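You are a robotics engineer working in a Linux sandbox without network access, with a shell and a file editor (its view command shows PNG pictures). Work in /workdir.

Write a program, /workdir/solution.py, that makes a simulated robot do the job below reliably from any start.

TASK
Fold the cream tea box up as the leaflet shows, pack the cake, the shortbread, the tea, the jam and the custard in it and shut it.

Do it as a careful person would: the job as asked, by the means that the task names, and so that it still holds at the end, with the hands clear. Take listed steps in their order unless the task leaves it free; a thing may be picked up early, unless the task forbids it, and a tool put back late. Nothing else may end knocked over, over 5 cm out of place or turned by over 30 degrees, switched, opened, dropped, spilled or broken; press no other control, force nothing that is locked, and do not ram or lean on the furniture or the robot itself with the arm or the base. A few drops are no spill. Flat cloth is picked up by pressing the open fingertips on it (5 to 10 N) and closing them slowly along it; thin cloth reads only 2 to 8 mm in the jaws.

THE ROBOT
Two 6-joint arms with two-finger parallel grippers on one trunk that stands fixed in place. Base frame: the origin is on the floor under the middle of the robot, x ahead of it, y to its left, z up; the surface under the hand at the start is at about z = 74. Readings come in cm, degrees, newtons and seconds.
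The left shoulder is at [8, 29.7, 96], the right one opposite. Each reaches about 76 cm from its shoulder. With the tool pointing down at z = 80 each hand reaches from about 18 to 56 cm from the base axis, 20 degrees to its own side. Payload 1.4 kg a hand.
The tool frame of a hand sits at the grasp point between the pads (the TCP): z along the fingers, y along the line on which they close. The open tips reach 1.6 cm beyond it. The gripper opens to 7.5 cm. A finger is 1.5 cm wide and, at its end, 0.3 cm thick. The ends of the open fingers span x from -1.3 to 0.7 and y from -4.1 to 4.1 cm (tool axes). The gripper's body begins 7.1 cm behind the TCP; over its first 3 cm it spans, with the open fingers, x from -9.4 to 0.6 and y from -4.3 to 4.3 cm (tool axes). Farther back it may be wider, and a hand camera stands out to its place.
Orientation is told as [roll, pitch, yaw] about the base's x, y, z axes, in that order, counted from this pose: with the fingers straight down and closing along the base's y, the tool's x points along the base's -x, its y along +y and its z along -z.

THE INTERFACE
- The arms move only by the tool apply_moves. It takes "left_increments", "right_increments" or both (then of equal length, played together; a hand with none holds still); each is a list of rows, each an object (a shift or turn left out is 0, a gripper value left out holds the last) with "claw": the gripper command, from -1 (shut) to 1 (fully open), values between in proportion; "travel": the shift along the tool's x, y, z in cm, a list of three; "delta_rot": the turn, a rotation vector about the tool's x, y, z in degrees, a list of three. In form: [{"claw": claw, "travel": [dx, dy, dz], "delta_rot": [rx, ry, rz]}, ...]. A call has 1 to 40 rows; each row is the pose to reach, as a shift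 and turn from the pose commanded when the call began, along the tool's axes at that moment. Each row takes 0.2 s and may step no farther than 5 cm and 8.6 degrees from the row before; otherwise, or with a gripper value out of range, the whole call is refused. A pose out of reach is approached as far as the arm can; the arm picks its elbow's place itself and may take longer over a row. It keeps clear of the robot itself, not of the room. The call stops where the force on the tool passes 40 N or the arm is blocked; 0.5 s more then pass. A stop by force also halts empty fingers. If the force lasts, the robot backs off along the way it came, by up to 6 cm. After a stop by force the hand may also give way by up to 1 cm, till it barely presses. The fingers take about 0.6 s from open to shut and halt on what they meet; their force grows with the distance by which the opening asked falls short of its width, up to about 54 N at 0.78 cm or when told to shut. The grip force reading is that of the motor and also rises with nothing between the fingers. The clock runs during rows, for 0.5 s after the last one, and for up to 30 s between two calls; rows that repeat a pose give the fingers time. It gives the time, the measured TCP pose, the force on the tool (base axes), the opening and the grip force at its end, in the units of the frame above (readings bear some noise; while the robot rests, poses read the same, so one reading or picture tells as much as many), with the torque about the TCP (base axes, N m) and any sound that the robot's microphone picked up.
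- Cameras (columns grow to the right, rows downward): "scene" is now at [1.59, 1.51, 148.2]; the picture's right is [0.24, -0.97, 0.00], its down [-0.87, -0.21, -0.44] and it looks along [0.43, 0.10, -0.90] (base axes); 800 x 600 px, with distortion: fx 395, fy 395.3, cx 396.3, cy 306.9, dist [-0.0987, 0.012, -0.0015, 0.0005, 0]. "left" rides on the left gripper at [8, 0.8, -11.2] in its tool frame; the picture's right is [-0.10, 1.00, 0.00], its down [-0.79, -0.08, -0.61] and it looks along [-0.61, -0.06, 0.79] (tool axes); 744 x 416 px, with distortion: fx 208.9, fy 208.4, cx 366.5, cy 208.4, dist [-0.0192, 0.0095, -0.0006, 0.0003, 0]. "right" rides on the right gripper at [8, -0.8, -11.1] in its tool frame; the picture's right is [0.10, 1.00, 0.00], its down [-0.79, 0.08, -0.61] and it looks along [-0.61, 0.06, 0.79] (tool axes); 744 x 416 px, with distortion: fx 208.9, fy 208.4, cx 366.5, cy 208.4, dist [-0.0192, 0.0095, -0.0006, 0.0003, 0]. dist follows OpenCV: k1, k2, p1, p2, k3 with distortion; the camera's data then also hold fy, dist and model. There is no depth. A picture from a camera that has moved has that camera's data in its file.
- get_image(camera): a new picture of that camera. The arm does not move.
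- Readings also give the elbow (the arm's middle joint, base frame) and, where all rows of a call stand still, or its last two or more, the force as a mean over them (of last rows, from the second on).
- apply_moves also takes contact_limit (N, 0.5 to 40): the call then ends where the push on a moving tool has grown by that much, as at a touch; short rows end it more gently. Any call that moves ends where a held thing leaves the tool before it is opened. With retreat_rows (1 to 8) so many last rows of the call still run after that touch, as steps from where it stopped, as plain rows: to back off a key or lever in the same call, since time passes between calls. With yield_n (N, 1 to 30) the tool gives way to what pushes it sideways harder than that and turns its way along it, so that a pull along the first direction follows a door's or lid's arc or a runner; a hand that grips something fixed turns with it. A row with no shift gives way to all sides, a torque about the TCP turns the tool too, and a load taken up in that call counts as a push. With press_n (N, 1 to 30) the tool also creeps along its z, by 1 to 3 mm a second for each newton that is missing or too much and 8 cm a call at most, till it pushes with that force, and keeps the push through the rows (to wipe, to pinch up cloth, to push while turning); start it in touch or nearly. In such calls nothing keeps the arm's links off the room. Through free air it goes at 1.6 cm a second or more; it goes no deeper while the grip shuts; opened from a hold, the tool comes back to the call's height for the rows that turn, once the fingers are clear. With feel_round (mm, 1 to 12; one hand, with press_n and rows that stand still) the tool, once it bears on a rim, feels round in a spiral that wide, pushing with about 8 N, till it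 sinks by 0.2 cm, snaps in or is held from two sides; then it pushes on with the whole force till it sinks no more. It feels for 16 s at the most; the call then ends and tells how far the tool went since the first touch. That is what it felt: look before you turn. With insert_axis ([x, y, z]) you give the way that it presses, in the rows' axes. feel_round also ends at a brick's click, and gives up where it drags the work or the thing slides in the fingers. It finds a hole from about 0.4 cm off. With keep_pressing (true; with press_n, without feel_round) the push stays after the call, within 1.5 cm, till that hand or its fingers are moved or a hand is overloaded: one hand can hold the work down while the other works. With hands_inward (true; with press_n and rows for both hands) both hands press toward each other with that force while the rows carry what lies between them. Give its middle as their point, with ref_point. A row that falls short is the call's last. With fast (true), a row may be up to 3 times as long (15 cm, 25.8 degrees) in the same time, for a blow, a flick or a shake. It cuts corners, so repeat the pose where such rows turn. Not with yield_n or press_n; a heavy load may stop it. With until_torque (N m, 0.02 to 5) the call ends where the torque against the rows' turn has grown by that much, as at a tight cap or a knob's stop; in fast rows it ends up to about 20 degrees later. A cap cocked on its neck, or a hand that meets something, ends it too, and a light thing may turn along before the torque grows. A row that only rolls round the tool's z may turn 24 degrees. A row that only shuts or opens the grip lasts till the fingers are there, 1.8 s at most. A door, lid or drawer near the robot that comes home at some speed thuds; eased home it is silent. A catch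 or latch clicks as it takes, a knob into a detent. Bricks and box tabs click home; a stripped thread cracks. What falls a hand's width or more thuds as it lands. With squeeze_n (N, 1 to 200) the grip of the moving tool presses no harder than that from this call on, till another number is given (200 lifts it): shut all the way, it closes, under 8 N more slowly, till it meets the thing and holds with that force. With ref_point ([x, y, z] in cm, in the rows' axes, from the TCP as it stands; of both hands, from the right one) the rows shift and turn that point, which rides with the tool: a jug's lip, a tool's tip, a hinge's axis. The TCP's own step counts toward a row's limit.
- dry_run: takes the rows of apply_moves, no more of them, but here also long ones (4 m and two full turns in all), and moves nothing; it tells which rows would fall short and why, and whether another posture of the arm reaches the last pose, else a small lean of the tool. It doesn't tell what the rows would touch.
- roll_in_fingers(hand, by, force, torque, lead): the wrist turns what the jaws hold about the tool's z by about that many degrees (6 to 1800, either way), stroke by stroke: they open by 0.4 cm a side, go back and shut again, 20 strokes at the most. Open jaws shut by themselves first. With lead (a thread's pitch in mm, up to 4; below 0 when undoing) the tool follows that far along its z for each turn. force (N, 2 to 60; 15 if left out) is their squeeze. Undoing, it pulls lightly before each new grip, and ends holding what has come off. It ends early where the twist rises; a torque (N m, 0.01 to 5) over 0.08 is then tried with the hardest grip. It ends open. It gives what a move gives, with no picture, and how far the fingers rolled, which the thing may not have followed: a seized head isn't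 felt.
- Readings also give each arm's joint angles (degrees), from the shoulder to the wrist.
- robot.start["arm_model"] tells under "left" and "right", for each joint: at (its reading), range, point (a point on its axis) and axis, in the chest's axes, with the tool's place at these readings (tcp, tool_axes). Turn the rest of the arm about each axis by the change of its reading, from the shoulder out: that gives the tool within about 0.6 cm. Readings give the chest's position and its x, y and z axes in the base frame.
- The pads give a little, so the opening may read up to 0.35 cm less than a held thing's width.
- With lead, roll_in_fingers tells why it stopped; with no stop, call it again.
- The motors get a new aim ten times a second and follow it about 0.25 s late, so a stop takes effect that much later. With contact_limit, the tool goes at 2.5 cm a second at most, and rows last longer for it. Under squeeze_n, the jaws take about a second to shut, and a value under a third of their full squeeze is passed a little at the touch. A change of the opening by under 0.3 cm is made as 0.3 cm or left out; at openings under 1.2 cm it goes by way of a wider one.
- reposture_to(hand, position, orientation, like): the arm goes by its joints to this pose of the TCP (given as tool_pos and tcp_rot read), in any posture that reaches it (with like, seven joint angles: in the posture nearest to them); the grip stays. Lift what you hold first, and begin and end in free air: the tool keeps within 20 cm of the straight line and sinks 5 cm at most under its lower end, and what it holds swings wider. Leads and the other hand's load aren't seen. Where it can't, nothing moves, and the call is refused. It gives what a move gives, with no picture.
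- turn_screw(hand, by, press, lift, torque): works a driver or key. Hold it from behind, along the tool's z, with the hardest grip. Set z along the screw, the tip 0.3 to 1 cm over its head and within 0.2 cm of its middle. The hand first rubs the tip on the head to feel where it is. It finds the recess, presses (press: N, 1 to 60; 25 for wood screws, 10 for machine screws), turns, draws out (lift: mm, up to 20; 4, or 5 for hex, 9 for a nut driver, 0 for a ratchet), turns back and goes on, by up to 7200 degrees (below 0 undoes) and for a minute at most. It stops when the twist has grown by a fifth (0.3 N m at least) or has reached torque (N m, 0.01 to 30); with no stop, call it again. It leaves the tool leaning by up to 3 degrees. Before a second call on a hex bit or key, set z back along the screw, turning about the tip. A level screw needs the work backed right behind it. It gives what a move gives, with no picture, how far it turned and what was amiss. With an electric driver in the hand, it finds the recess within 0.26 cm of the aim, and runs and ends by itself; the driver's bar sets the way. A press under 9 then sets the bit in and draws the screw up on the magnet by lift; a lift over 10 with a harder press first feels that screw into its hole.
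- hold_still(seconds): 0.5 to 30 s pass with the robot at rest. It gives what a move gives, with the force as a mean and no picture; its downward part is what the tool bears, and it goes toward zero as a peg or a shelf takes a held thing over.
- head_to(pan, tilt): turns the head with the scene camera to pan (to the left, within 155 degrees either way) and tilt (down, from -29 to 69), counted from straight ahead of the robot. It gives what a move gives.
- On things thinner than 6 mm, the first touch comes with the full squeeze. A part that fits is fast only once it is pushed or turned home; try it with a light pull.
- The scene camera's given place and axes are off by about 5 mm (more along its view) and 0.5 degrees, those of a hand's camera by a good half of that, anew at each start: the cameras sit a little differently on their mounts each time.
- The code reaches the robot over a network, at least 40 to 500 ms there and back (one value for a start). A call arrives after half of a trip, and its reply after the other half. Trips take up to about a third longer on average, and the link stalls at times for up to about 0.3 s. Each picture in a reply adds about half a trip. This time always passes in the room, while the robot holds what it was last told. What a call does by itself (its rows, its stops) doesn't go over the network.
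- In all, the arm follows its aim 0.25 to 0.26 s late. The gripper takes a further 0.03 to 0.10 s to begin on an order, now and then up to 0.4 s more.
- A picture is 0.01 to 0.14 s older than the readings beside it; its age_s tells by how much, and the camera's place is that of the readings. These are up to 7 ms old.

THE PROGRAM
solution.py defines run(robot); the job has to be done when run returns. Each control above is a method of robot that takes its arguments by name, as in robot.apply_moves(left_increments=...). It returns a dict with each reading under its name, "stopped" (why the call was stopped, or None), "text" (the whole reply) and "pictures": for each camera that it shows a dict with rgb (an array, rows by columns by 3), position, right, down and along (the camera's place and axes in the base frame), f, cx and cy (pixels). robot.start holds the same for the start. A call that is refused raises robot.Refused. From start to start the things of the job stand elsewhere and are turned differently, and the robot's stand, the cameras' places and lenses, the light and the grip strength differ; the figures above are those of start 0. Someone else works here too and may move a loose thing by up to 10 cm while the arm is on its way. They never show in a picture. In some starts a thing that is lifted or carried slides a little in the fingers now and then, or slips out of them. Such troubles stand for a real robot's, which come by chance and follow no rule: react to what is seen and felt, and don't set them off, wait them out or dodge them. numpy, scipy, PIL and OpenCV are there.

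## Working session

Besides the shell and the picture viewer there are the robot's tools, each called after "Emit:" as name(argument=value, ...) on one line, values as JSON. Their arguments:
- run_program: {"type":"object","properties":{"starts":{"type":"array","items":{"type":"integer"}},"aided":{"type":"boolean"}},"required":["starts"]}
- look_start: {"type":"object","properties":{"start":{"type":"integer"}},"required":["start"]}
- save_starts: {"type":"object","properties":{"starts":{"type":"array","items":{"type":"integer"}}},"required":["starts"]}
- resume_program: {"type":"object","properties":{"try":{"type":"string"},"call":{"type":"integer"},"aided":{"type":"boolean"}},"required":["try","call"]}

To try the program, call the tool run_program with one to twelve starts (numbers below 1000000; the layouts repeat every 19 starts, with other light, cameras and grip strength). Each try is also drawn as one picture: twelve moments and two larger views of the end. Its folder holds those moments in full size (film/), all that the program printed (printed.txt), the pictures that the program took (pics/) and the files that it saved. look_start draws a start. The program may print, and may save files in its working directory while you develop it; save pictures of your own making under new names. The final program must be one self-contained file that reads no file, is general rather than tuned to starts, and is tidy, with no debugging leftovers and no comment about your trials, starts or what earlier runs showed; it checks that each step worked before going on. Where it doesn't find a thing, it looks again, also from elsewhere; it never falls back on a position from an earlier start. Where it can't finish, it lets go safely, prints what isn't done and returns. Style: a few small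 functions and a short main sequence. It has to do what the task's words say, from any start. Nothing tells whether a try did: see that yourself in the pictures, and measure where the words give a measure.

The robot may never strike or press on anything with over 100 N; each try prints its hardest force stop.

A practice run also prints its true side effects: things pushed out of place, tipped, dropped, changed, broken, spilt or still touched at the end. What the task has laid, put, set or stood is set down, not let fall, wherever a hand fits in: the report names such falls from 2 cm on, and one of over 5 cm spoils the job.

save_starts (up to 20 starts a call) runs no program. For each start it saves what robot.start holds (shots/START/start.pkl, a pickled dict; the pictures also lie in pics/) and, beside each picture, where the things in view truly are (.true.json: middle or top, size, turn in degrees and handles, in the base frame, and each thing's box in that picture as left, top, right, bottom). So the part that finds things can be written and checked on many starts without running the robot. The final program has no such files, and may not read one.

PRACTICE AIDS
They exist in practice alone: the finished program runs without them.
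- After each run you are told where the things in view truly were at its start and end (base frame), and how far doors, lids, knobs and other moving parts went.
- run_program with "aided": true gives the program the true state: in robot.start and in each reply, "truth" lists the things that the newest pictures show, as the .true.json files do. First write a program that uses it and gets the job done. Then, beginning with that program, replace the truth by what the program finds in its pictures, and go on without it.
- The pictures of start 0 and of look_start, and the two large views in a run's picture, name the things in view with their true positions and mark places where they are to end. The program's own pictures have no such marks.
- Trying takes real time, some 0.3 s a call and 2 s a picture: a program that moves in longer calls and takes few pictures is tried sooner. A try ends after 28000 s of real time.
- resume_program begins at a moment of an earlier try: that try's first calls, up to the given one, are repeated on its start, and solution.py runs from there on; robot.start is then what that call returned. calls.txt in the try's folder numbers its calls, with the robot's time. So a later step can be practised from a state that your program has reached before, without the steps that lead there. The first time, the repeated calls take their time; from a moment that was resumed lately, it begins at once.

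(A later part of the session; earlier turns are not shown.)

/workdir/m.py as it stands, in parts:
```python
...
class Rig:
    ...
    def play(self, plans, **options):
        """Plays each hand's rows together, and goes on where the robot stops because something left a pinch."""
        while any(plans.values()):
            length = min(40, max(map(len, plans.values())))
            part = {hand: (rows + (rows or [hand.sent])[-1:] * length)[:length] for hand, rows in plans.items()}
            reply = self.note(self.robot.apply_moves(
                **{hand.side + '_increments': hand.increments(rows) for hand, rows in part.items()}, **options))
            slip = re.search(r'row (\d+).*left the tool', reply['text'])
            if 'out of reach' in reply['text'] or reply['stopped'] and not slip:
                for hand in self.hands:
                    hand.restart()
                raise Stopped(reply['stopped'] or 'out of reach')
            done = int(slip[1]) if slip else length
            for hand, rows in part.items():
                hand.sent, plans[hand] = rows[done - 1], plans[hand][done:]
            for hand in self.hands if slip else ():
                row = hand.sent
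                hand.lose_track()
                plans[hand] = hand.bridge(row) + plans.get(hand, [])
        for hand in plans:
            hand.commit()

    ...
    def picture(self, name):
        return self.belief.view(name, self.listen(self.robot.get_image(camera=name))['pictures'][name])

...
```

View /workdir/v/ends.png

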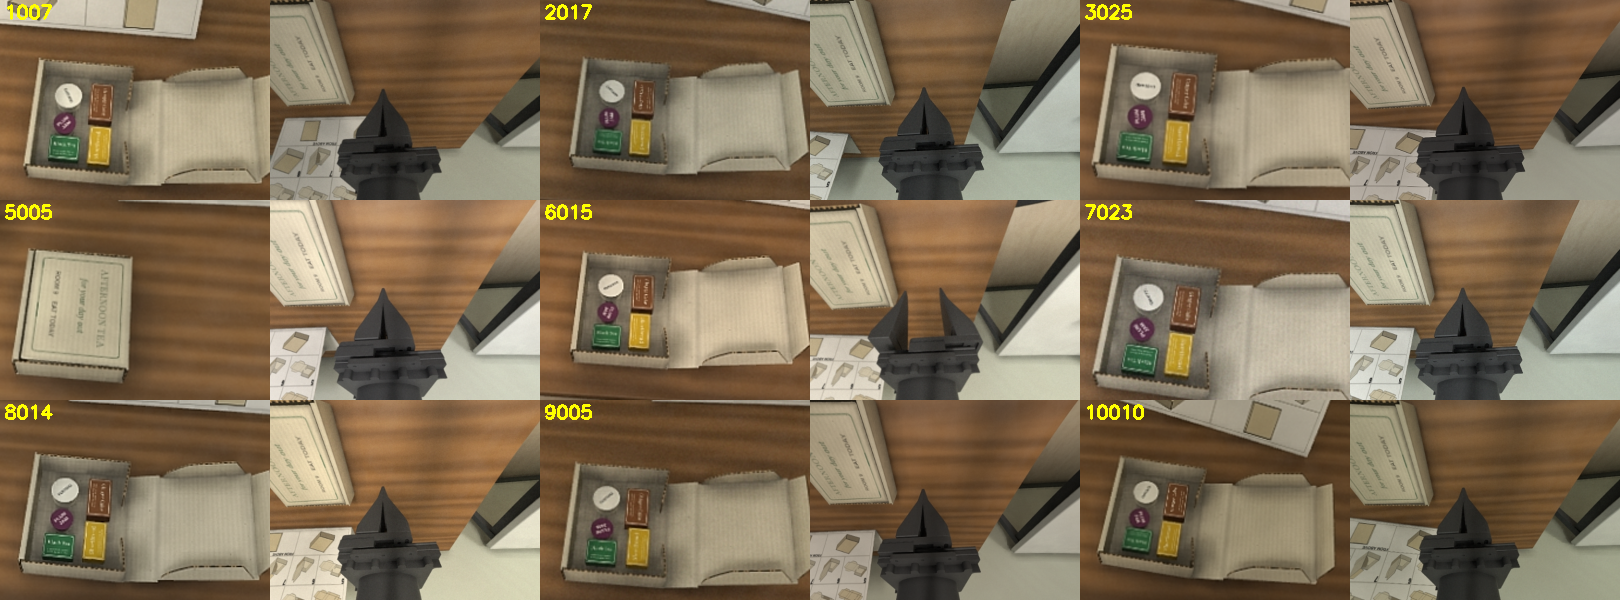

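Emit:
run_program(starts=[4014], aided=true)

```text
start 4014: the program ran to its end; ended at 252 s after 147 calls; force stops 0; side effects: none; picture: runs/091_start4014/film.png
truly, at the start (base frame, cm): cream tea box middle [45.4, -21.0, 74.1], turned 132.0 degrees; cake middle [54.9, 7.4, 75.2], turned -48.0 degrees; cream tea box inside top [45.3, -21.1, 74.3], turned 132.0 degrees; shortbread middle [32.3, 4.3, 75.0], turned 96.0 degrees; tea middle [39.9, 19.5, 74.9], turned 128.0 degrees; jam middle [49.0, 19.8, 75.0], turned -77.0 degrees; custard middle [70.2, 7.3, 75.2], turned 175.0 degrees; cream tea box right side middle [37.2, -11.9, 74.1], turned to 0.0 degrees (shut 90.0, open 0.0); cream tea box right back ear middle [29.2, -19.1, 74.1], turned to 0.0 degrees (shut 90.0, open 0.0); cream tea box right front ear middle [45.1, -4.7, 74.1], turned to -0.0 degrees (shut 90.0, open 0.0); cream tea box back wall middle [37.4, -28.3, 74.1], turned to -0.0 degrees (shut 90.0, open 0.0); cream tea box right lid wing middle [21.9, -27.1, 74.1], turned to 0.0 degrees (shut 90.0, open 0.0); cream tea box front wall middle [53.4, -13.8, 74.1], turned to -0.0 degrees (shut 90.0, open 0.0); cream tea box lid middle [29.7, -35.2, 74.1], turned to -0.0 degrees (shut 90.0, open 0.0); cream tea box wall top middle [55.7, -11.8, 74.1], turned to -0.0 degrees (shut 90.0, open 0.0); cream tea box inner wall middle [57.8, -9.8, 74.1], turned to -0.0 degrees (shut 90.0, open 0.0)
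truly, at the end (base frame, cm): cream tea box middle [45.4, -21.0, 74.1], turned 132.0 degrees; cake middle [41.7, 30.9, 75.2], turned 1.0 degrees; cream tea box inside top [45.3, -21.1, 74.3], turned 132.0 degrees; shortbread middle [31.0, 39.9, 75.0], turned -160.0 degrees; tea middle [30.4, 30.7, 74.9], turned 93.0 degrees; jam middle [49.0, 19.8, 75.0], turned -77.0 degrees; custard middle [35.5, 21.6, 75.2], turned 176.0 degrees; cream tea box lid flap middle [22.4, -41.8, 74.1], turned to -0.0 degrees (shut 90.0, open 0.0); cream tea box lid middle [29.7, -35.2, 74.1], turned to -0.0 degrees (shut 90.0, open 0.0); cream tea box left lid wing middle [37.0, -43.8, 74.1], turned to 0.0 degrees (shut 90.0, open 0.0); cream tea box right lid wing middle [21.9, -27.1, 74.1], turned to 0.0 degrees (shut 90.0, open 0.0); cream tea box back wall middle [37.4, -28.3, 74.1], turned to -0.0 degrees (shut 90.0, open 0.0); cream tea box left back ear middle [45.7, -37.4, 74.1], turned to 0.0 degrees (shut 90.0, open 0.0); cream tea box right back ear middle [29.2, -19.1, 74.1], turned to 0.0 degrees (shut 90.0, open 0.0); cream tea box left side middle [53.7, -30.2, 74.1], turned to -0.0 degrees (shut 90.0, open 0.0)
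truly, parts that move: cream tea box right side turns from 90 (shut) to 0 (open) degrees: 0 at the start, 0 to 0 on the way, 0 at the end; cream tea box right back ear turns from 90 (shut) to 0 (open) degrees: 0 at the start, 0 to 0 on the way, 0 at the end; cream tea box right front ear turns from 90 (shut) to 0 (open) degrees: -0 at the start, -0 to -0 on the way, -0 at the end; cream tea box back wall turns from 90 (shut) to 0 (open) degrees: -0 at the start, -0 to -0 on the way, -0 at the end; cream tea box right lid wing turns from 90 (shut) to 0 (open) degrees: 0 at the start, 0 to 0 on the way, 0 at the end; cream tea box front wall turns from 90 (shut) to 0 (open) degrees: -0 at the start, -0 to -0 on the way, -0 at the end; cream tea box lid turns from 90 (shut) to 0 (open) degrees: -0 at the start, -0 to -0 on the way, -0 at the end; cream tea box wall top turns from 90 (shut) to 0 (open) degrees: -0 at the start, -0 to -0 on the way, -0 at the end
```

```bash
cd /workdir; tail -32 runs/091_start4014/moves.log | grep -v "put+2\|^#" | cut -c1-190 | head -18; awk '$1>=112' runs/090_start4014/calls.txt | tr '\n' ';' | sed 's/apply_moves/m/g; s/get_image/IMG/g; s/ s / /g'; ls runs/090_start4014/pics | grep png | tail -16 | tr '\n' ' '
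```

```text
109 close_look+5 l aim [-4. 37.3 9.4] tips [-6. 40.9 10.] [-1.8 34.8 10.] F [1. -0. 1.] w 7.37 0.0 |
110 close_look+5 l aim [-4. 37.3 9.4] tips [-6. 40.6 9.7] [-1.9 34.5 9.7] F [2. 1. 2.] w 7.37 0.0 |
111 close_look+5 l aim [-4. 37.3 9.4] tips [-6.2 40.5 9.3] [-2.1 34.4 9.3] F [-11. -5. 1.] w 7.37 0.0 |
114 pick+8 l aim [-5.1 36.9 2.6] tips [-7.1 40. 2.9] [-3. 33.9 3.] F [0. 0. 2.] w 7.37 0.0 |
115 pick+8 l aim [-5.1 36.9 1.1] tips [-7.3 39.8 0.8] [-3.2 33.7 0.8] F [-4. -2. 1.] w 7.37 0.1 |
116 close+2 l aim [-5.1 36.9 1.1] tips [-6.4 38.6 0.8] [-4. 35. 0.8] F [-3. -2. 2.] w 4.32 3.8 |
117 put+12 l aim [-5.1 36.9 4.6] tips [-6.4 38.4 3.4] [-4. 34.8 3.4] F [-1. -1. -3.] w 4.32 3.7 | cus [69.9 7.3 77.5] 
119 put+14 l aim [-38.8 40.8 4.6] tips [-40.2 42.4 5.2] [-36.7 39.9 5.2] F [-0. -0. -4.] w 4.32 3.8 | cus [51.6 34.9 79.4] tilt2
120 put+14 l aim [-38.8 40.8 4.6] tips [-40.3 42.2 5.] [-36.9 39.6 5.] F [1. 0. 0.] w 4.32 3.2 |
121 put+14 l aim [-38.8 40.8 4.6] tips [-40.7 42. 4.7] [-37.2 39.5 4.7] F [0. -0. 2.] w 4.32 3.5 | cus [51.1 35. 79.1] tilt1
131 close_look+5 l aim [-37.4 41.7 4.3] tips [-40. 44.2 4.3] [-34.6 39.5 4.3] F [-1. -2. 1.] w 7.26 0.1 |
134 pick+7 l aim [-38.5 41.6 3.9] tips [-41.1 44. 4.1] [-35.6 39.2 4.1] F [5. 8. -1.] w 7.26 0.1 |
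135 pick+8 l aim [-38.5 41.6 1.9] tips [-40.9 44.2 3.] [-35.5 39.4 3.] F [-0. 1. 2.] w 7.26 0.0 |
136 pick+8 l aim [-38.5 41.6 0.4] tips [-41.3 43.7 0.2] [-35.9 38.9 0.3] F [0. 1. 2.] w 7.26 0.1 |
137 close+2 l aim [-38.5 41.6 0.4] tips [-40.3 42.9 0.3] [-36.9 40. 0.3] F [-1. -2. 3.] w 4.4 9.4 |
138 put+12 l aim [-38.5 41.6 4.1] tips [-40.3 43. 3.4] [-37. 40.1 3.3] F [-0. 0. -1.] w 4.4 9.9 | cus [51.4 35.4 78.2] 
end 147 t251 real 234 cpu 21 [45.4 -21. -48.] err [0. -1.1 -0.7]
112 195.5 m;113 196.5 m;114 203.7 m;115 206.6 m;116 207.8 m;117 212.3 m;118 212.6 IMG;119 224.2 m;120 225.3 m;121 226.4 m;122 227.6 m;123 228.5 m;124 229.6 m;125 230.8 m;126 231.9 m;127 233.0 m;128 234.2 m;129 237.3 m;130 238.4 m;131 243.4 m;132 243.6 IMG;133 255.5 m;134 256.4 m;135 257.4 m;136 258.3 m;137 259.6 m;138 260.7 m;139 262.0 m;140 263.1 m;141 264.2 m;142 267.6 m;143 268.7 m;144 273.6 m;145 273.9 IMG;146 282.2 m;147 283.3 m;148 284.7 m;149 284.9 IMG;150 293.3 m;151 294.4 m;152 295.7 m;153 296.0 IMG;154 304.6 m;155 305.7 m;156 307.0 m;157 307.2 IMG;158 308.6 m;159 309.7 m;027_left.png 029_left.png 032_scene.png 037_left.png 056_scene.png 061_left.png 081_scene.png 088_left.png 127_scene.png 133_left.png 145_scene.png 161_scene.png 176_scene.png 180_scene.png 184_scene.png 188_scene.png 
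```

```bash
cd /workdir; ls; wc -l src/*.py final_v1.py solution.py; cat build.py; cat ends.py
```

```text
an1.py
an2.py
an3.py
an4.py
an5.py
an6.py
build.py
col.py
dv.py
e1.py
e2.py
ed.py
ends.py
ex
fake.py
final_v1.py
flat.py
geo0.py
kin.py
lib0.py
lib1.py
lib2.py
lib3.py
m.py
ov.py
p.sh
pics
pr.sh
runs
s.py
sheet.py
shots
solution.py
src
src_old7
src_old77
src_old79
src_old82
src_old83
start0
t1.py
t10.py
t11.py
t12.py
t13.py
t14.py
t15.py
t16.py
t17.py
t18.py
t19.py
t19b.py
t2.py
t20.py
t21.py
t22.py
t23.py
t24.py
t25.py
t26.py
t27.py
t28.py
t29.py
t3.py
t30.py
t31.py
t32.py
t33.py
t34.py
t35.py
t36.py
t37.py
t38.py
t39.py
t4.py
t5.py
t6.py
t7.py
t8.py
t9.py
tips0.py
track.log
truth
v
   219 src/a_geo.py
   509 src/b_see.py
   245 src/c_move.py
   465 src/d_prep.py
    28 src/dbg.py
   139 src/dev.py
   368 src/e_fold.py
   101 src/f_pack.py
    16 src/g_main.py
  1923 final_v1.py
  2064 solution.py
  6077 total
"""build.py [key=value ...] [RUN:START:MARK ...] [EXP]: writes solution.py (and m.py); 'final' writes the clean one"""
import sys,glob,base64,zlib,pickle,os
core=''.join(open(f).read() for f in sorted(glob.glob('src/[a-z]_*.py')))
dev=open('src/dev.py').read()
open('m.py','w').write(core+dev+open('src/dbg.py').read())
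if sys.argv[1:]==['final']: open('solution.py','w').write(core)
elif len(sys.argv)>1:
    out=core+dev;saved={}
    for a in sys.argv[1:]:
        if '=' in a: k,v=a.split('=');out+=f"DEV[{k!r}] = {v}\n"
        elif ':' in a:
            r,s,i=map(int,a.split(':'));d=f'runs/{r:03d}_start{s}';data=open(f'{d}/mark_{i:02d}.pkl','rb').read();p,call,_=pickle.loads(data)
            saved[p[3]['belief'][3]['readings']['clock']]=i,base64.b64encode(zlib.compress(data));print('resume',d[5:],'call',call)
        else: out+=open(f'ex/{a}.py').read()
    open('solution.py','w').write(out+(f"SAVED={saved!r}\n" if saved else ''))
"""contact sheet per run: last head picture before shutting, last head picture, last hand picture"""
import sys,glob,cv2,numpy as np,os
cells=[]
for d in sorted(sum([glob.glob(f'runs/{int(r):03d}_start*') for r in sys.argv[1:]],[]),key=lambda d:(d[5:8],int(d.split('start')[1]))):
    if 'packed and shut' not in open(d+'/printed.txt').read(): continue
    P=sorted(glob.glob(d+'/pics/*.png'),key=lambda f:int(os.path.basename(f).split('_')[0]))
    num=lambda f:int(os.path.basename(f).split('_')[0])
    left=[f for f in P if 'left' in f]; scene=[f for f in P if 'scene' in f]
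    gap=max(range(len(P)-12,len(P)-1),key=lambda i:num(P[i+1])-num(P[i]) if num(P[i+1])-num(P[i])>28 and i>len(P)-9 else 0)
    before=[f for f in scene if num(f)<=num(P[gap])][-2]
    a=cv2.resize(cv2.imread(before)[225:395,335:565],(270,200),interpolation=cv2.INTER_CUBIC)
    b=cv2.resize(cv2.imread(left[-1])[:, 130:692],(270,200),interpolation=cv2.INTER_AREA)
    c=np.hstack([a,b]); cv2.putText(c,d.split('start')[1],(4,18),0,.6,(0,255,255),2); cells.append(c)
while len(cells)%3: cells.append(0*cells[0])
cv2.imwrite('v/ends.png',np.vstack([np.hstack(cells[i:i+3]) for i in range(0,len(cells),3)]))
```

```bash
cd /workdir; cat src/d_prep.py
```

```text
# ---------------------------------------------------------------- looking and getting ready

PARK = {'left': Way(np.array([25, 45, 98]), frame(DOWN, -X_AXIS)),
        'right': Way(np.array([22, -48, 98]), frame(DOWN, -X_AXIS))}
FINGERS_GIVE = 0.45
CLOSE_IN, FARTHER_OUT = 36.5, 39
FOLDING_Y, PACKING_Y = -11, -1


def park(rig, *hands):
    for hand in hands:
        rig.go(hand, PARK[hand.side]._replace(opening=hand.opening), 18)


def leaning(hand, point, camera=None, opening=0):
    """A waypoint with the fingers as nearly upright as the arm's reach allows, and the camera toward a given side."""
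    return hand.leaned(Way(point, frame(DOWN, -hand.outward(point) if camera is None else camera), opening))


def let_go(rig):
    """Opens any pinch and lifts both hands off the work. A hand that is held up tries again after the other."""
    hands = list(rig.hands)
    for hand in itertools.islice(hands, 5):
        try:
            hand.opening = float(hand.reading('opening'))
            way = hand.aimed()._replace(opening=min(hand.opening + 1.5, OPEN))
            rig.move(hand, [way, hand.raised(way, 12)], 1.5, squeeze_n=200)
        except (Stopped, rig.robot.Refused) as why:
            print(f'The {hand.side} hand was held up on its way out: {why}')
            hand.restart()
            hands.append(hand)


def attempt(rig, task, act):
    """What an action returns. If it is stopped, the hands let go."""
    try:
        return act()
    except Stopped as why:
        print(f'Stopped while trying to {task}: {why}')
        let_go(rig)


def persist(rig, task, act, check, tries=5):
    """Acts until a check finds the task done."""
    for _ in range(tries):
        attempt(rig, task, act)
        if attempt(rig, task, check):
            return
    raise GiveUp(f'could not {task}')


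def find_box(rig, names=(), guesses=()):
    """Seeks the box all over the table with the head camera, turning the head if need be."""
    belief = rig.belief
    park(rig, *rig.hands)
    for pan, tilt in ((3, 62), (-15, 62), (3, 50), (20, 62)):
        rig.note(rig.robot.head_to(pan=pan, tilt=tilt))
        camera = rig.picture('scene')
        pose, match = find_blank(camera, belief.x[Belief.ANGLES])
        if match > 0.3:
            belief.relocate(pose)
            if belief.bears_out([camera], names, guesses):
                return
    raise GiveUp('could not find the box')


def look(rig, hand, names=(), guesses=()):
    """Measures the box anew with the head's and a hand's camera. The named creases may have moved far."""
    belief = rig.belief
    belief.loosen(Belief.POSE, [0.5, 0.5, 0.025])
    belief.loosen(Belief.ANGLES, np.where(np.abs(belief.x[Belief.ANGLES]) > 0.1, 0.025, 0.01) * belief.loose)
    if not belief.bears_out([rig.picture('scene'), rig.picture(hand.side)], names, guesses):
        find_box(rig, names, guesses)


def calibrate(rig, hand, views):
    """Learns an arm's errors from pictures of the flat blank. A view is an offset from the box and a heading."""
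    def take(offset, heading):
        point = rig.spot(0, 0) + offset
        rig.go(hand, leaning(hand, point, spin(Z_AXIS, heading) @ -hand.outward(point), OPEN), offset[2])
        cameras.append(rig.picture(hand.side))
        rig.belief.fit(cameras[-1:])

    cameras = []
    for view in views:
        attempt(rig, 'look at the blank', lambda: take(view[:3], view[3]))
    if len(cameras) > 1:
        rig.belief.fit_fingertips(cameras)


def press(rig, hand, way, newtons, height=9):
    """Sets the fingertips on the card and leaves them pressing."""
    rig.reach(hand, way.shifted(1.2 * Z_AXIS), height)
    rig.move(hand, [way.pressing(push) for push in np.linspace(0, newtons, 7)], 0.35, 2)


def rolled(rig, point, roll):
    """A waypoint for shut fingers, with the hand rolled about the box's X by so many degrees."""
    x = rig.belief.box()[1][:, 0]
    return Way(point, spin(x, roll) @ frame(DOWN, -x))


def hold(rig, hand, x, y, roll, newtons=20):
    """Pins the card to the table, unless the hand is doing that there already."""
    point = rig.spot(x, y, CARD)
    if not hand.torque.any() or np.linalg.norm((hand.where() - point)[:2]) > 1:
        other, side = (rig.right, -1) if hand is rig.left else (rig.left, 1)
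        if side * (other.where() - point) @ rig.belief.box()[1][:, 1] < 19:
            rig.go(other, leaning(other, rig.spot(0, y + 24 * side, 12), -X_AXIS, other.opening), 12)
        press(rig, hand, rolled(rig, point, roll), newtons)


def feel(rig, hand, x, y):
    """Learns how high the fingertips truly are by touching the flat blank."""
    def touch():
        press(rig, hand, leaning(hand, rig.spot(x, y, CARD)), 10, 5)
        miss = rig.belief.fit_touch(hand.side, TABLE + CARD - 0.12)
        rig.rise(hand, 5)
        return miss < 0.4

    for _ in range(4):
        if attempt(rig, 'feel the blank', touch):
            break


def drag_box(rig, goal):
    """Slides the card under both hands' fingertips to a place, and squares it up on the way."""
    def tips():
        return np.array([complex(*hand.where()[:2]) for hand in rig.hands])

    centre, yaw, goal = complex(*rig.belief.x[:2]), rig.belief.x[2], complex(*goal)
    grips = (tips() - centre) * np.exp(-1j * yaw)
    for _ in range(9):
        now, plans = centre + grips * np.exp(1j * yaw), {}
        distance = np.abs(goal + grips - now).max()
        if distance < 0.5:
            break
        share = min(1, 5 / distance)
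        steps = centre + share * (goal - centre) + grips * np.exp(1j * yaw * (1 - share)) - now
        headings = steps / np.maximum(np.abs(steps), 0.5)
        for hand, step, heading, roll in zip(rig.hands, steps, headings, (-20, 20)):
            loaded = hand.aimed()._replace(force=np.array([5 * heading.real, 5 * heading.imag, -11]))
            way = rolled(rig, loaded.point + [step.real, step.imag, 0], roll)._replace(force=loaded.force)
            plans[hand] = hand.rows([loaded]) + hand.rows([way], abs(step) / 5.5 + 0.001)
        rig.play(plans)
        reached = tips() - FINGERS_GIVE * headings
        yaw = np.angle(np.diff(reached) / np.diff(grips))[0]
        centre = (reached - grips * np.exp(1j * yaw)).mean()
        rig.belief.x[Belief.POSE] = centre.real, centre.imag, yaw
    rig.play({hand: hand.rows([hand.aimed()._replace(point=hand.where()).pressing(11)]) for hand in rig.hands})


def slide_box(rig, goal, lead):
    """Brings the box to a place, square to the robot, with the left hand at Y = lead."""
    def there():
        return (np.abs(rig.belief.x[Belief.POSE] - [*goal, 0]) < [0.9, 1.5, 0.06]).all()

    def act():
        for hand, y, roll in zip(rig.hands, (lead, lead - 21), (-20, 20)):
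            hold(rig, hand, np.clip(35 - rig.spot(0, y)[0], -5, 5), y, roll, 11)
        rig.belief.loosen(Belief.POSE, [0.7, 0.7, 0.04])
        if np.linalg.norm(rig.belief.x[:2] - goal) < 4:
            drag_box(rig, np.add(goal, [0, -4]))  # card that only turns slips under the fingers
        drag_box(rig, goal)
        for hand in rig.hands:
            rig.rise(hand, 9)

    def check():
        park(rig, rig.left)
        look(rig, rig.right)
        return there()

    if not there():
        persist(rig, 'slide the box into place', act, check, 8)


# ---------------------------------------------------------------- moving treats

GRASP_HEIGHT, FINGER_ROOM, SOFT = 0.45, 0.35, 4
CLEAR_OF_BOX, CLEAR_OF_CHEST, UPRIGHT_REACH = 18.5, 26.5, 46
CHEST_RIM, CHEST_MARGIN = (13.6, 83.9 - TABLE), 2.5
INSIDE_WALLS = (9.35, 7.4)


def locate(rig, treat, camera=None):
    """Finds a treat with the head camera, else with the left hand's from above several places. False if it can't."""
    def from_above(place):
        rig.go(hand, leaning(hand, np.r_[place, TABLE + 18], None, OPEN), 18)
        return find_treat(rig.picture(hand.side), treat)

    hand = rig.left
    if camera is None:
        park(rig, hand)
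    pose = find_treat(camera or rig.picture('scene'), treat)
    places = [(30, 28), (44, 28), (44, 12), (30, 12), (36, -2), (45, -1), (56, 6), (57, 22)]
    for place in places:
        if pose is None:
            pose = attempt(rig, f'look for the {treat.name}', lambda: from_above(place))
    if pose is not None:
        rig.treats[treat] = pose
    return pose is not None


def seek(rig, treat, camera=None):
    if not locate(rig, treat, camera):
        raise GiveUp(f'could not find the {treat.name}')


def inset(rig, points):
    """How far points lie inside the box's walls, seen from above."""
    origin, axes = rig.belief.box()
    return (INSIDE_WALLS - np.abs((points[..., :2] - origin[:2]) @ axes[:2, :2])).min(-1)


def is_boxed(rig, treat):
    return rig.belief.angle('front') > 45 and inset(rig, rig.treats[treat]) > 0


def foot(rig, treat):
    """The middle of a treat's underside."""
    return np.r_[rig.treats[treat][:2], TABLE + CARD * (inset(rig, rig.treats[treat]) > 0)]


@functools.cache
def hand_points(opening):
    return np.vstack([part + k * (np.roll(part, shift, 0) - part)
                      for part in hand_shape(opening) for shift in (1, 2, 4) for k in (0, 0.33, 0.67)])


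def hand_at(way):
    """Points all over the hand at a waypoint, with their heights counted from the table."""
    return hand_points(way.opening) @ way.axes.T + way.tcp() - TABLE * Z_AXIS


def chest_room(way):
    """How far the hand, coming down to a waypoint, stays from the robot's chest."""
    return np.hypot(*np.maximum(hand_at(way)[:, ::2] - CHEST_RIM, 0).T).min() - CHEST_MARGIN


def nearest_treat(rig, way, but):
    """How near the hand at a waypoint comes to any treat but one, and to which."""
    def distance(treat):
        pose = rig.treats[treat]
        local = np.abs((points - [*pose[:2], 0]) @ turn(Z_AXIS * pose[2]))
        return np.linalg.norm(np.maximum(local - np.multiply(treat.size, [0.5, 0.5, 1]), 0), axis=1).min()

    points = hand_at(way)
    return min((distance(treat), treat) for treat in rig.treats if treat != but)


def crowding(rig, way, treat):
    """How much room the hand lacks, coming down to a treat: to the chest, the table, the box and the other treats."""
    points, apart = hand_at(way), nearest_treat(rig, way, treat)[0]
    room = [chest_room(way), points[hand_points(way.opening)[:, 2] < 0, 2].min() - 0.5, apart]
    if rig.belief.angle('front') > 45:
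        insets = inset(rig, points[points[:, 2] < 6])
        room.append(insets.min() if is_boxed(rig, treat) else -1 - insets.max())
    return max(0, 1.5 - min(room)) + 2 * (apart < FINGER_ROOM)


def straddles(rig, hand, treat, any_way):
    """Waypoints at which the fingers are on both sides of a treat, each with a measure of its awkwardness."""
    point = foot(rig, treat) + GRASP_HEIGHT * Z_AXIS
    out = hand.outward(point)
    step, rolls = (15, [0]) if treat.is_round() else (90 if any_way else 180, range(-21, 22, 3))
    for heading in range(0, 360, step):
        along, across = (turn(Z_AXIS * rig.treats[treat][2]) @ spin(Z_AXIS, heading)).T[:2]
        width = treat.size[heading % 180 == 0]
        cost = (width != treat.size[1]) / (OPEN - width) - 0.1 * along @ out
        for pitch, roll in np.radians(list(itertools.product(range(-24, 55, 3), rolls))):
            lean = abs(pitch) + 2.2 * abs(roll)
            overlap = treat.size[2] - GRASP_HEIGHT - 0.75 * lean - abs(roll) * width / 2
            if along @ out > -0.35 and width < 6.8 and overlap > 0.4:
                axes = frame(DOWN + np.tan(pitch) * along + np.tan(roll) * across, -along)
                tips = point + 0.75 * (lean * Z_AXIS + pitch * along)
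                for opening in {OPEN, min(OPEN, width + 1.3)}:
                    yield cost + lean + 0.45 / (opening - width), Way(tips, axes, opening)


def grasp(rig, hand, treat, any_way):
    """The least awkward and least crowded waypoint for closing on a treat, or None if all are out of reach."""
    best = np.inf, None
    for cost, way in sorted(straddles(rig, hand, treat, any_way), key=lambda choice: choice[0]):
        if cost < best[0]:
            cost += crowding(rig, way, treat)
            if cost < best[0] and hand.solve(way.shifted(1.5 * hand.outward(way.point))) is not None:
                best = cost, way
    return best[1]


def nudge(rig, hand, treat):
    """Pushes a far treat's end, so that it turns lengthwise to the arm."""
    pose = rig.treats[treat]
    middle = np.r_[pose[:2], TABLE + 0.9]
    out = hand.outward(middle)
    along, across = (axis * np.sign(axis @ out) for axis in turn(Z_AXIS * pose[2]).T[:2])
    end = middle + along * (treat.size[0] / 2 - 1.2) - across * treat.size[1] / 2
    way = leaning(hand, end + 2.5 * across, np.cross(Z_AXIS, out))
    rig.reach(hand, way.shifted(3 * Z_AXIS - 4.5 * across))
    rig.trace(hand, [way.shifted(-k * across) for k in (4.5, 3, 1.5, 0, 2)], 1)


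def close_look(rig, hand, treat, any_way):
    """Looks at a treat and its neighbours from just above it. Returns the waypoint for closing on it."""
    way = grasp(rig, hand, treat, any_way)
    if way:
        height = 6 if is_boxed(rig, treat) else 3.8 + 12 * (1 + way.axes[2, 2])
        rig.reach(hand, way._replace(opening=OPEN).shifted(height * Z_AXIS), 8)
        camera, expected = rig.picture(hand.side), rig.treats[treat]
        seen = {other: find_treat(camera, other, pose) for other, pose in rig.treats.items()
                if np.linalg.norm((pose - expected)[:2]) < 8}
        if seen[treat] is None and not is_boxed(rig, treat):
            raise Stopped(f'the {treat.name} is not where it was seen')
        rig.treats.update((other, pose) for other, pose in seen.items() if pose is not None)
        way = grasp(rig, hand, treat, any_way)
    if not way:
        nudge(rig, hand, treat)
        raise Stopped(f'the {treat.name} had to be turned first')
    return way


def close_on(rig, hand, way, treat):
    """Shuts the fingers on a treat. They may overshoot a touch, so they feel for a soft one by ever smaller gaps."""
    def close(opening, rest):
        hand.opening = opening
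        rig.move(hand, [way._replace(opening=opening)], rest=rest, squeeze_n=treat.squeeze)
        return hand.reading('gripper_force')

    for gap in np.arange(0.4, -0.3, -0.04) if treat.squeeze < SOFT else ():
        close(treat.size[1] + gap + 0.5, 2)
        if close(treat.size[1] + gap, 2) > treat.squeeze:
            break
    close(0, 8)


def pick(rig, hand, treat, any_way, make_room):
    """Closes on a treat, after moving a neighbour that is in the way. Returns that waypoint, for the treat's foot."""
    way = close_look(rig, hand, treat, any_way)
    apart, neighbour = nearest_treat(rig, way, treat)
    if make_room and apart < FINGER_ROOM and not is_boxed(rig, neighbour):
        set_aside(rig, neighbour, make_room=False)
        way = close_look(rig, hand, treat, any_way)
    rig.reach(hand, way.shifted((5.5 if is_boxed(rig, treat) else 3.5) * Z_AXIS), 0)
    rig.trace(hand, [way.shifted(k * Z_AXIS) for k in (1.5, 0)], 1)
    if (hand.where() - way.point)[2] > 0.9:
        raise Stopped(f'a finger is held up beside the {treat.name}')
    close_on(rig, hand, way, treat)
    along, miss = unit(way.axes[:, 0] * [1, 1, 0]), foot(rig, treat) - hand.where()
    return Way(foot(rig, treat), way.axes, 0, TIP + way.axes.T @ (along * (along @ miss) + Z_AXIS * miss[2]))


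def put(rig, hand, way, height, gate=None):
    """Carries what the fingers hold at a height, straight on from a gate if one is given, and sets it down."""
    def held():
        if hand.reading('gripper_force') < 1:
            rig.wait(3)
        if hand.reading('opening') < 1.2:
            raise Lost('the fingers are empty')

    def above(point, z):
        return way._replace(point=np.r_[point[:2], z])

    held()
    rig.move(hand, [hand.raised(hand.aimed(way.on), height)])
    held()
    rig.reach(hand, above(way.point if gate is None else gate, TABLE + height), height)
    if gate is not None:
        held()
        rig.move(hand, [above(way.point, TABLE + height)])
    for over in (3.2, 1.8, 0.7, -0.1):
        held()
        rig.trace(hand, [way.shifted(over * Z_AXIS)])
        if (hand.where(way.on) - way.point)[2] > over + 1.2:
            raise Stopped('something is in the way underneath')
    held()
    hand.opening = float(hand.reading('opening'))
    way = way._replace(opening=hand.opening + 0.9)
    rig.move(hand, [way], rest=3)
    rig.move(hand, [way.shifted(3 * Z_AXIS), hand.raised(way, height + 1)], 1.5, squeeze_n=200)


def move_treat(rig, treat, route, height, any_way=False, make_room=True):
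    """Takes a treat to the waypoint and by the gate that `route` gives for its grasp. If stopped, takes it back."""
    start = pick(rig, rig.left, treat, any_way, make_room)
    goal, gate = route(start)
    try:
        put(rig, rig.left, goal, height, gate)
    except Stopped as why:
        if not isinstance(why, Lost):
            put(rig, rig.left, start, height + 1)
        raise
    swing = rotvec_of(goal.axes @ start.axes.T)[2]
    rig.treats[treat] = np.r_[goal.point[:2], rig.treats[treat][2] + swing]
    return True


def turned_to(way, point, camera):
    """A waypoint moved to a point and swung round, so that the camera is toward a given side."""
    return way._replace(point=point, axes=frame(DOWN, camera) @ frame(DOWN, way.axes[:, 0]).T @ way.axes)


def table_room(camera):
    """For each cell of a 1 cm grid, how far it lies inside the table's edge."""
    wood = table_map(camera, likeness(camera, *WOOD_COLOUR), 1, 0) > 0.5
    wood = cv2.morphologyEx(wood.astype(np.uint8), cv2.MORPH_OPEN, np.ones((3, 3)))
    table = max(cv2.findContours(wood, cv2.RETR_EXTERNAL, cv2.CHAIN_APPROX_SIMPLE)[0], key=cv2.contourArea)
    return cv2.distanceTransform(cv2.fillConvexPoly(0 * wood, cv2.convexHull(table), 1), cv2.DIST_L2, 5)


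def is_handy(rig, places, margin=0):
    """Whether treats at these places are clear of the work on the box, and in reach of the upright left hand."""
    clear = (places[..., :2] - margin > (CLEAR_OF_CHEST, CLEAR_OF_BOX)).all(-1)
    return clear & (rig.left.distance(places) < UPRIGHT_REACH - margin)


def set_aside(rig, treat, make_room=True):
    """Moves a treat to a handy place on the table, well apart from the others. A leaning hand needs a far one."""
    def route(way):
        hand, places = rig.left, table_grid(1, 0)
        places = places[(rig.table > 4.5) & is_handy(rig, places, 1.5)]
        others = np.array([pose[:2] for other, pose in rig.treats.items() if other != treat])
        apart = np.linalg.norm(places[:, None, :2] - others, axis=2).min(1)
        merit = 20 * np.minimum(apart, 9) + places[:, 0] * np.sign(way.axes[2, 2] + 0.95) - np.abs(places[:, 1] - 30)
        for place in places[np.argsort(-merit)]:
            goal = turned_to(way, place, -hand.outward(place))
            if chest_room(goal) > 1.5 and all(hand.solve(goal.shifted(k * Z_AXIS)) is not None for k in (0, 5)):
                return goal, None
        return way, None

    move_treat(rig, treat, route, 3.8, True, make_room)


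def clear_the_way(rig, treats=TREATS):
    """Finds treats, and sets aside those that are in the way of the work or too far off to be packed."""
    def is_fine(treat):
        return is_handy(rig, rig.treats[treat]) or is_boxed(rig, treat)

    park(rig, rig.left)
    camera = rig.picture('scene')
    rig.table = table_room(camera)
    for treat in treats:
        seek(rig, treat, camera)
    for treat in sorted(treats, key=lambda treat: rig.left.distance(rig.treats[treat])):
        if not is_fine(treat):
            persist(rig, f'set the {treat.name} aside', lambda: set_aside(rig, treat),
                    lambda: seek(rig, treat) or is_fine(treat), 6)


def get_ready(rig):
    """Finds the blank, learns the arms' errors, makes room and slides the blank to where both hands reach it."""
    find_box(rig)
    calibrate(rig, rig.right, [(0, -6, 12, 0), (0, -10, 6, 60), (0, -12, 6, -60), (0, 0, 5, 0)])
    park(rig, rig.right)
    calibrate(rig, rig.left, [(0, 18, 12, 0), (-2, 16, 6, 60), (0, 14, 6, -50)])
    clear_the_way(rig)
    slide_box(rig, (CLOSE_IN, FOLDING_Y), 11)
    calibrate(rig, rig.right, [(6, -4, 4, 0), (-3, 4, 4, 70), (2, -14, 5, 70), (-3, -22, 5, -70)])
    for x, y in ((0, -20), (0, -3)):
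        feel(rig, rig.right, x, y)
    park(rig, rig.right)
    calibrate(rig, rig.left, [(5, 12, 5, -70), (-4, 8, 5, 70), (-4, 4, 4, 0)])
    feel(rig, rig.left, 0, 11)
    look(rig, rig.left)
```

```bash
cd /workdir; python3 build.py final; cmp solution.py final_v1.py && echo same; cat runs/090_start4014/printed.txt; sed -n 85,150p runs/090_start4014/calls.txt | cut -c1-220; ls runs/090_start4014 runs/090_start4014/pics | head -80
```

```text
same
Stopped while trying to set the custard aside: the fingers are empty
Stopped while trying to set the custard aside: the custard had to be turned first
Stopped while trying to set the custard aside: the custard had to be turned first
Stopped while trying to set the custard aside: the left hand cannot reach [75.  6. 75.]
Stopped while trying to set the custard aside: the left hand cannot reach [75.  6. 75.]
Stopped while trying to set the custard aside: the left hand cannot reach [75.  6. 75.]
Gave up: could not set the custard aside. Not done: get ready, fold tray, crease lid, pack, shut
85 144.3 s apply_moves
86 145.9 s apply_moves
87 147.4 s apply_moves
88 148.9 s apply_moves
89 150.5 s apply_moves
90 151.8 s apply_moves
91 153.3 s apply_moves
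92 155.9 s apply_moves
93 157.0 s apply_moves
94 159.6 s apply_moves
95 160.5 s apply_moves
96 161.4 s apply_moves
97 162.7 s apply_moves
98 163.6 s apply_moves
99 164.5 s apply_moves
100 166.0 s apply_moves
101 167.6 s apply_moves
102 170.5 s apply_moves
103 170.7 s get_image
104 181.3 s apply_moves
105 182.6 s apply_moves
106 183.5 s apply_moves
107 184.5 s apply_moves
108 184.8 s get_image
109 192.3 s apply_moves
110 193.4 s apply_moves
111 194.4 s apply_moves
112 195.5 s apply_moves
113 196.5 s apply_moves
114 203.7 s apply_moves
115 206.6 s apply_moves
116 207.8 s apply_moves
117 212.3 s apply_moves
118 212.6 s get_image
119 224.2 s apply_moves
120 225.3 s apply_moves
121 226.4 s apply_moves
122 227.6 s apply_moves
123 228.5 s apply_moves
124 229.6 s apply_moves
125 230.8 s apply_moves
126 231.9 s apply_moves
127 233.0 s apply_moves
128 234.2 s apply_moves
129 237.3 s apply_moves
130 238.4 s apply_moves
131 243.4 s apply_moves
132 243.6 s get_image
133 255.5 s apply_moves
134 256.4 s apply_moves
135 257.4 s apply_moves
136 258.3 s apply_moves
137 259.6 s apply_moves
138 260.7 s apply_moves
139 262.0 s apply_moves
140 263.1 s apply_moves
141 264.2 s apply_moves
142 267.6 s apply_moves
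143 268.7 s apply_moves
144 273.6 s apply_moves
145 273.9 s get_image
146 282.2 s apply_moves
147 283.3 s apply_moves
148 284.7 s apply_moves
149 284.9 s get_image
150 293.3 s apply_moves
runs/090_start4014:
calls.txt
film
film.png
pics
printed.txt
solution.py

runs/090_start4014/pics:
000_left.json
000_left.png
000_right.json
000_right.png
000_scene.json
000_scene.png
010_scene.json
010_scene.png
012_right.json
012_right.png
015_right.json
015_right.png
018_right.json
018_right.png
020_right.json
020_right.png
024_left.json
024_left.png
027_left.json
027_left.png
029_left.json
029_left.png
032_scene.json
032_scene.png
037_left.json
037_left.png
056_scene.json
056_scene.png
061_left.json
061_left.png
081_scene.json
081_scene.png
088_left.json
088_left.png
127_scene.json
127_scene.png
133_left.json
133_left.png
145_scene.json
145_scene.png
161_scene.json
161_scene.png
176_scene.json
176_scene.png
180_scene.json
180_scene.png
184_scene.json
184_scene.png
188_scene.json
188_scene.png
```

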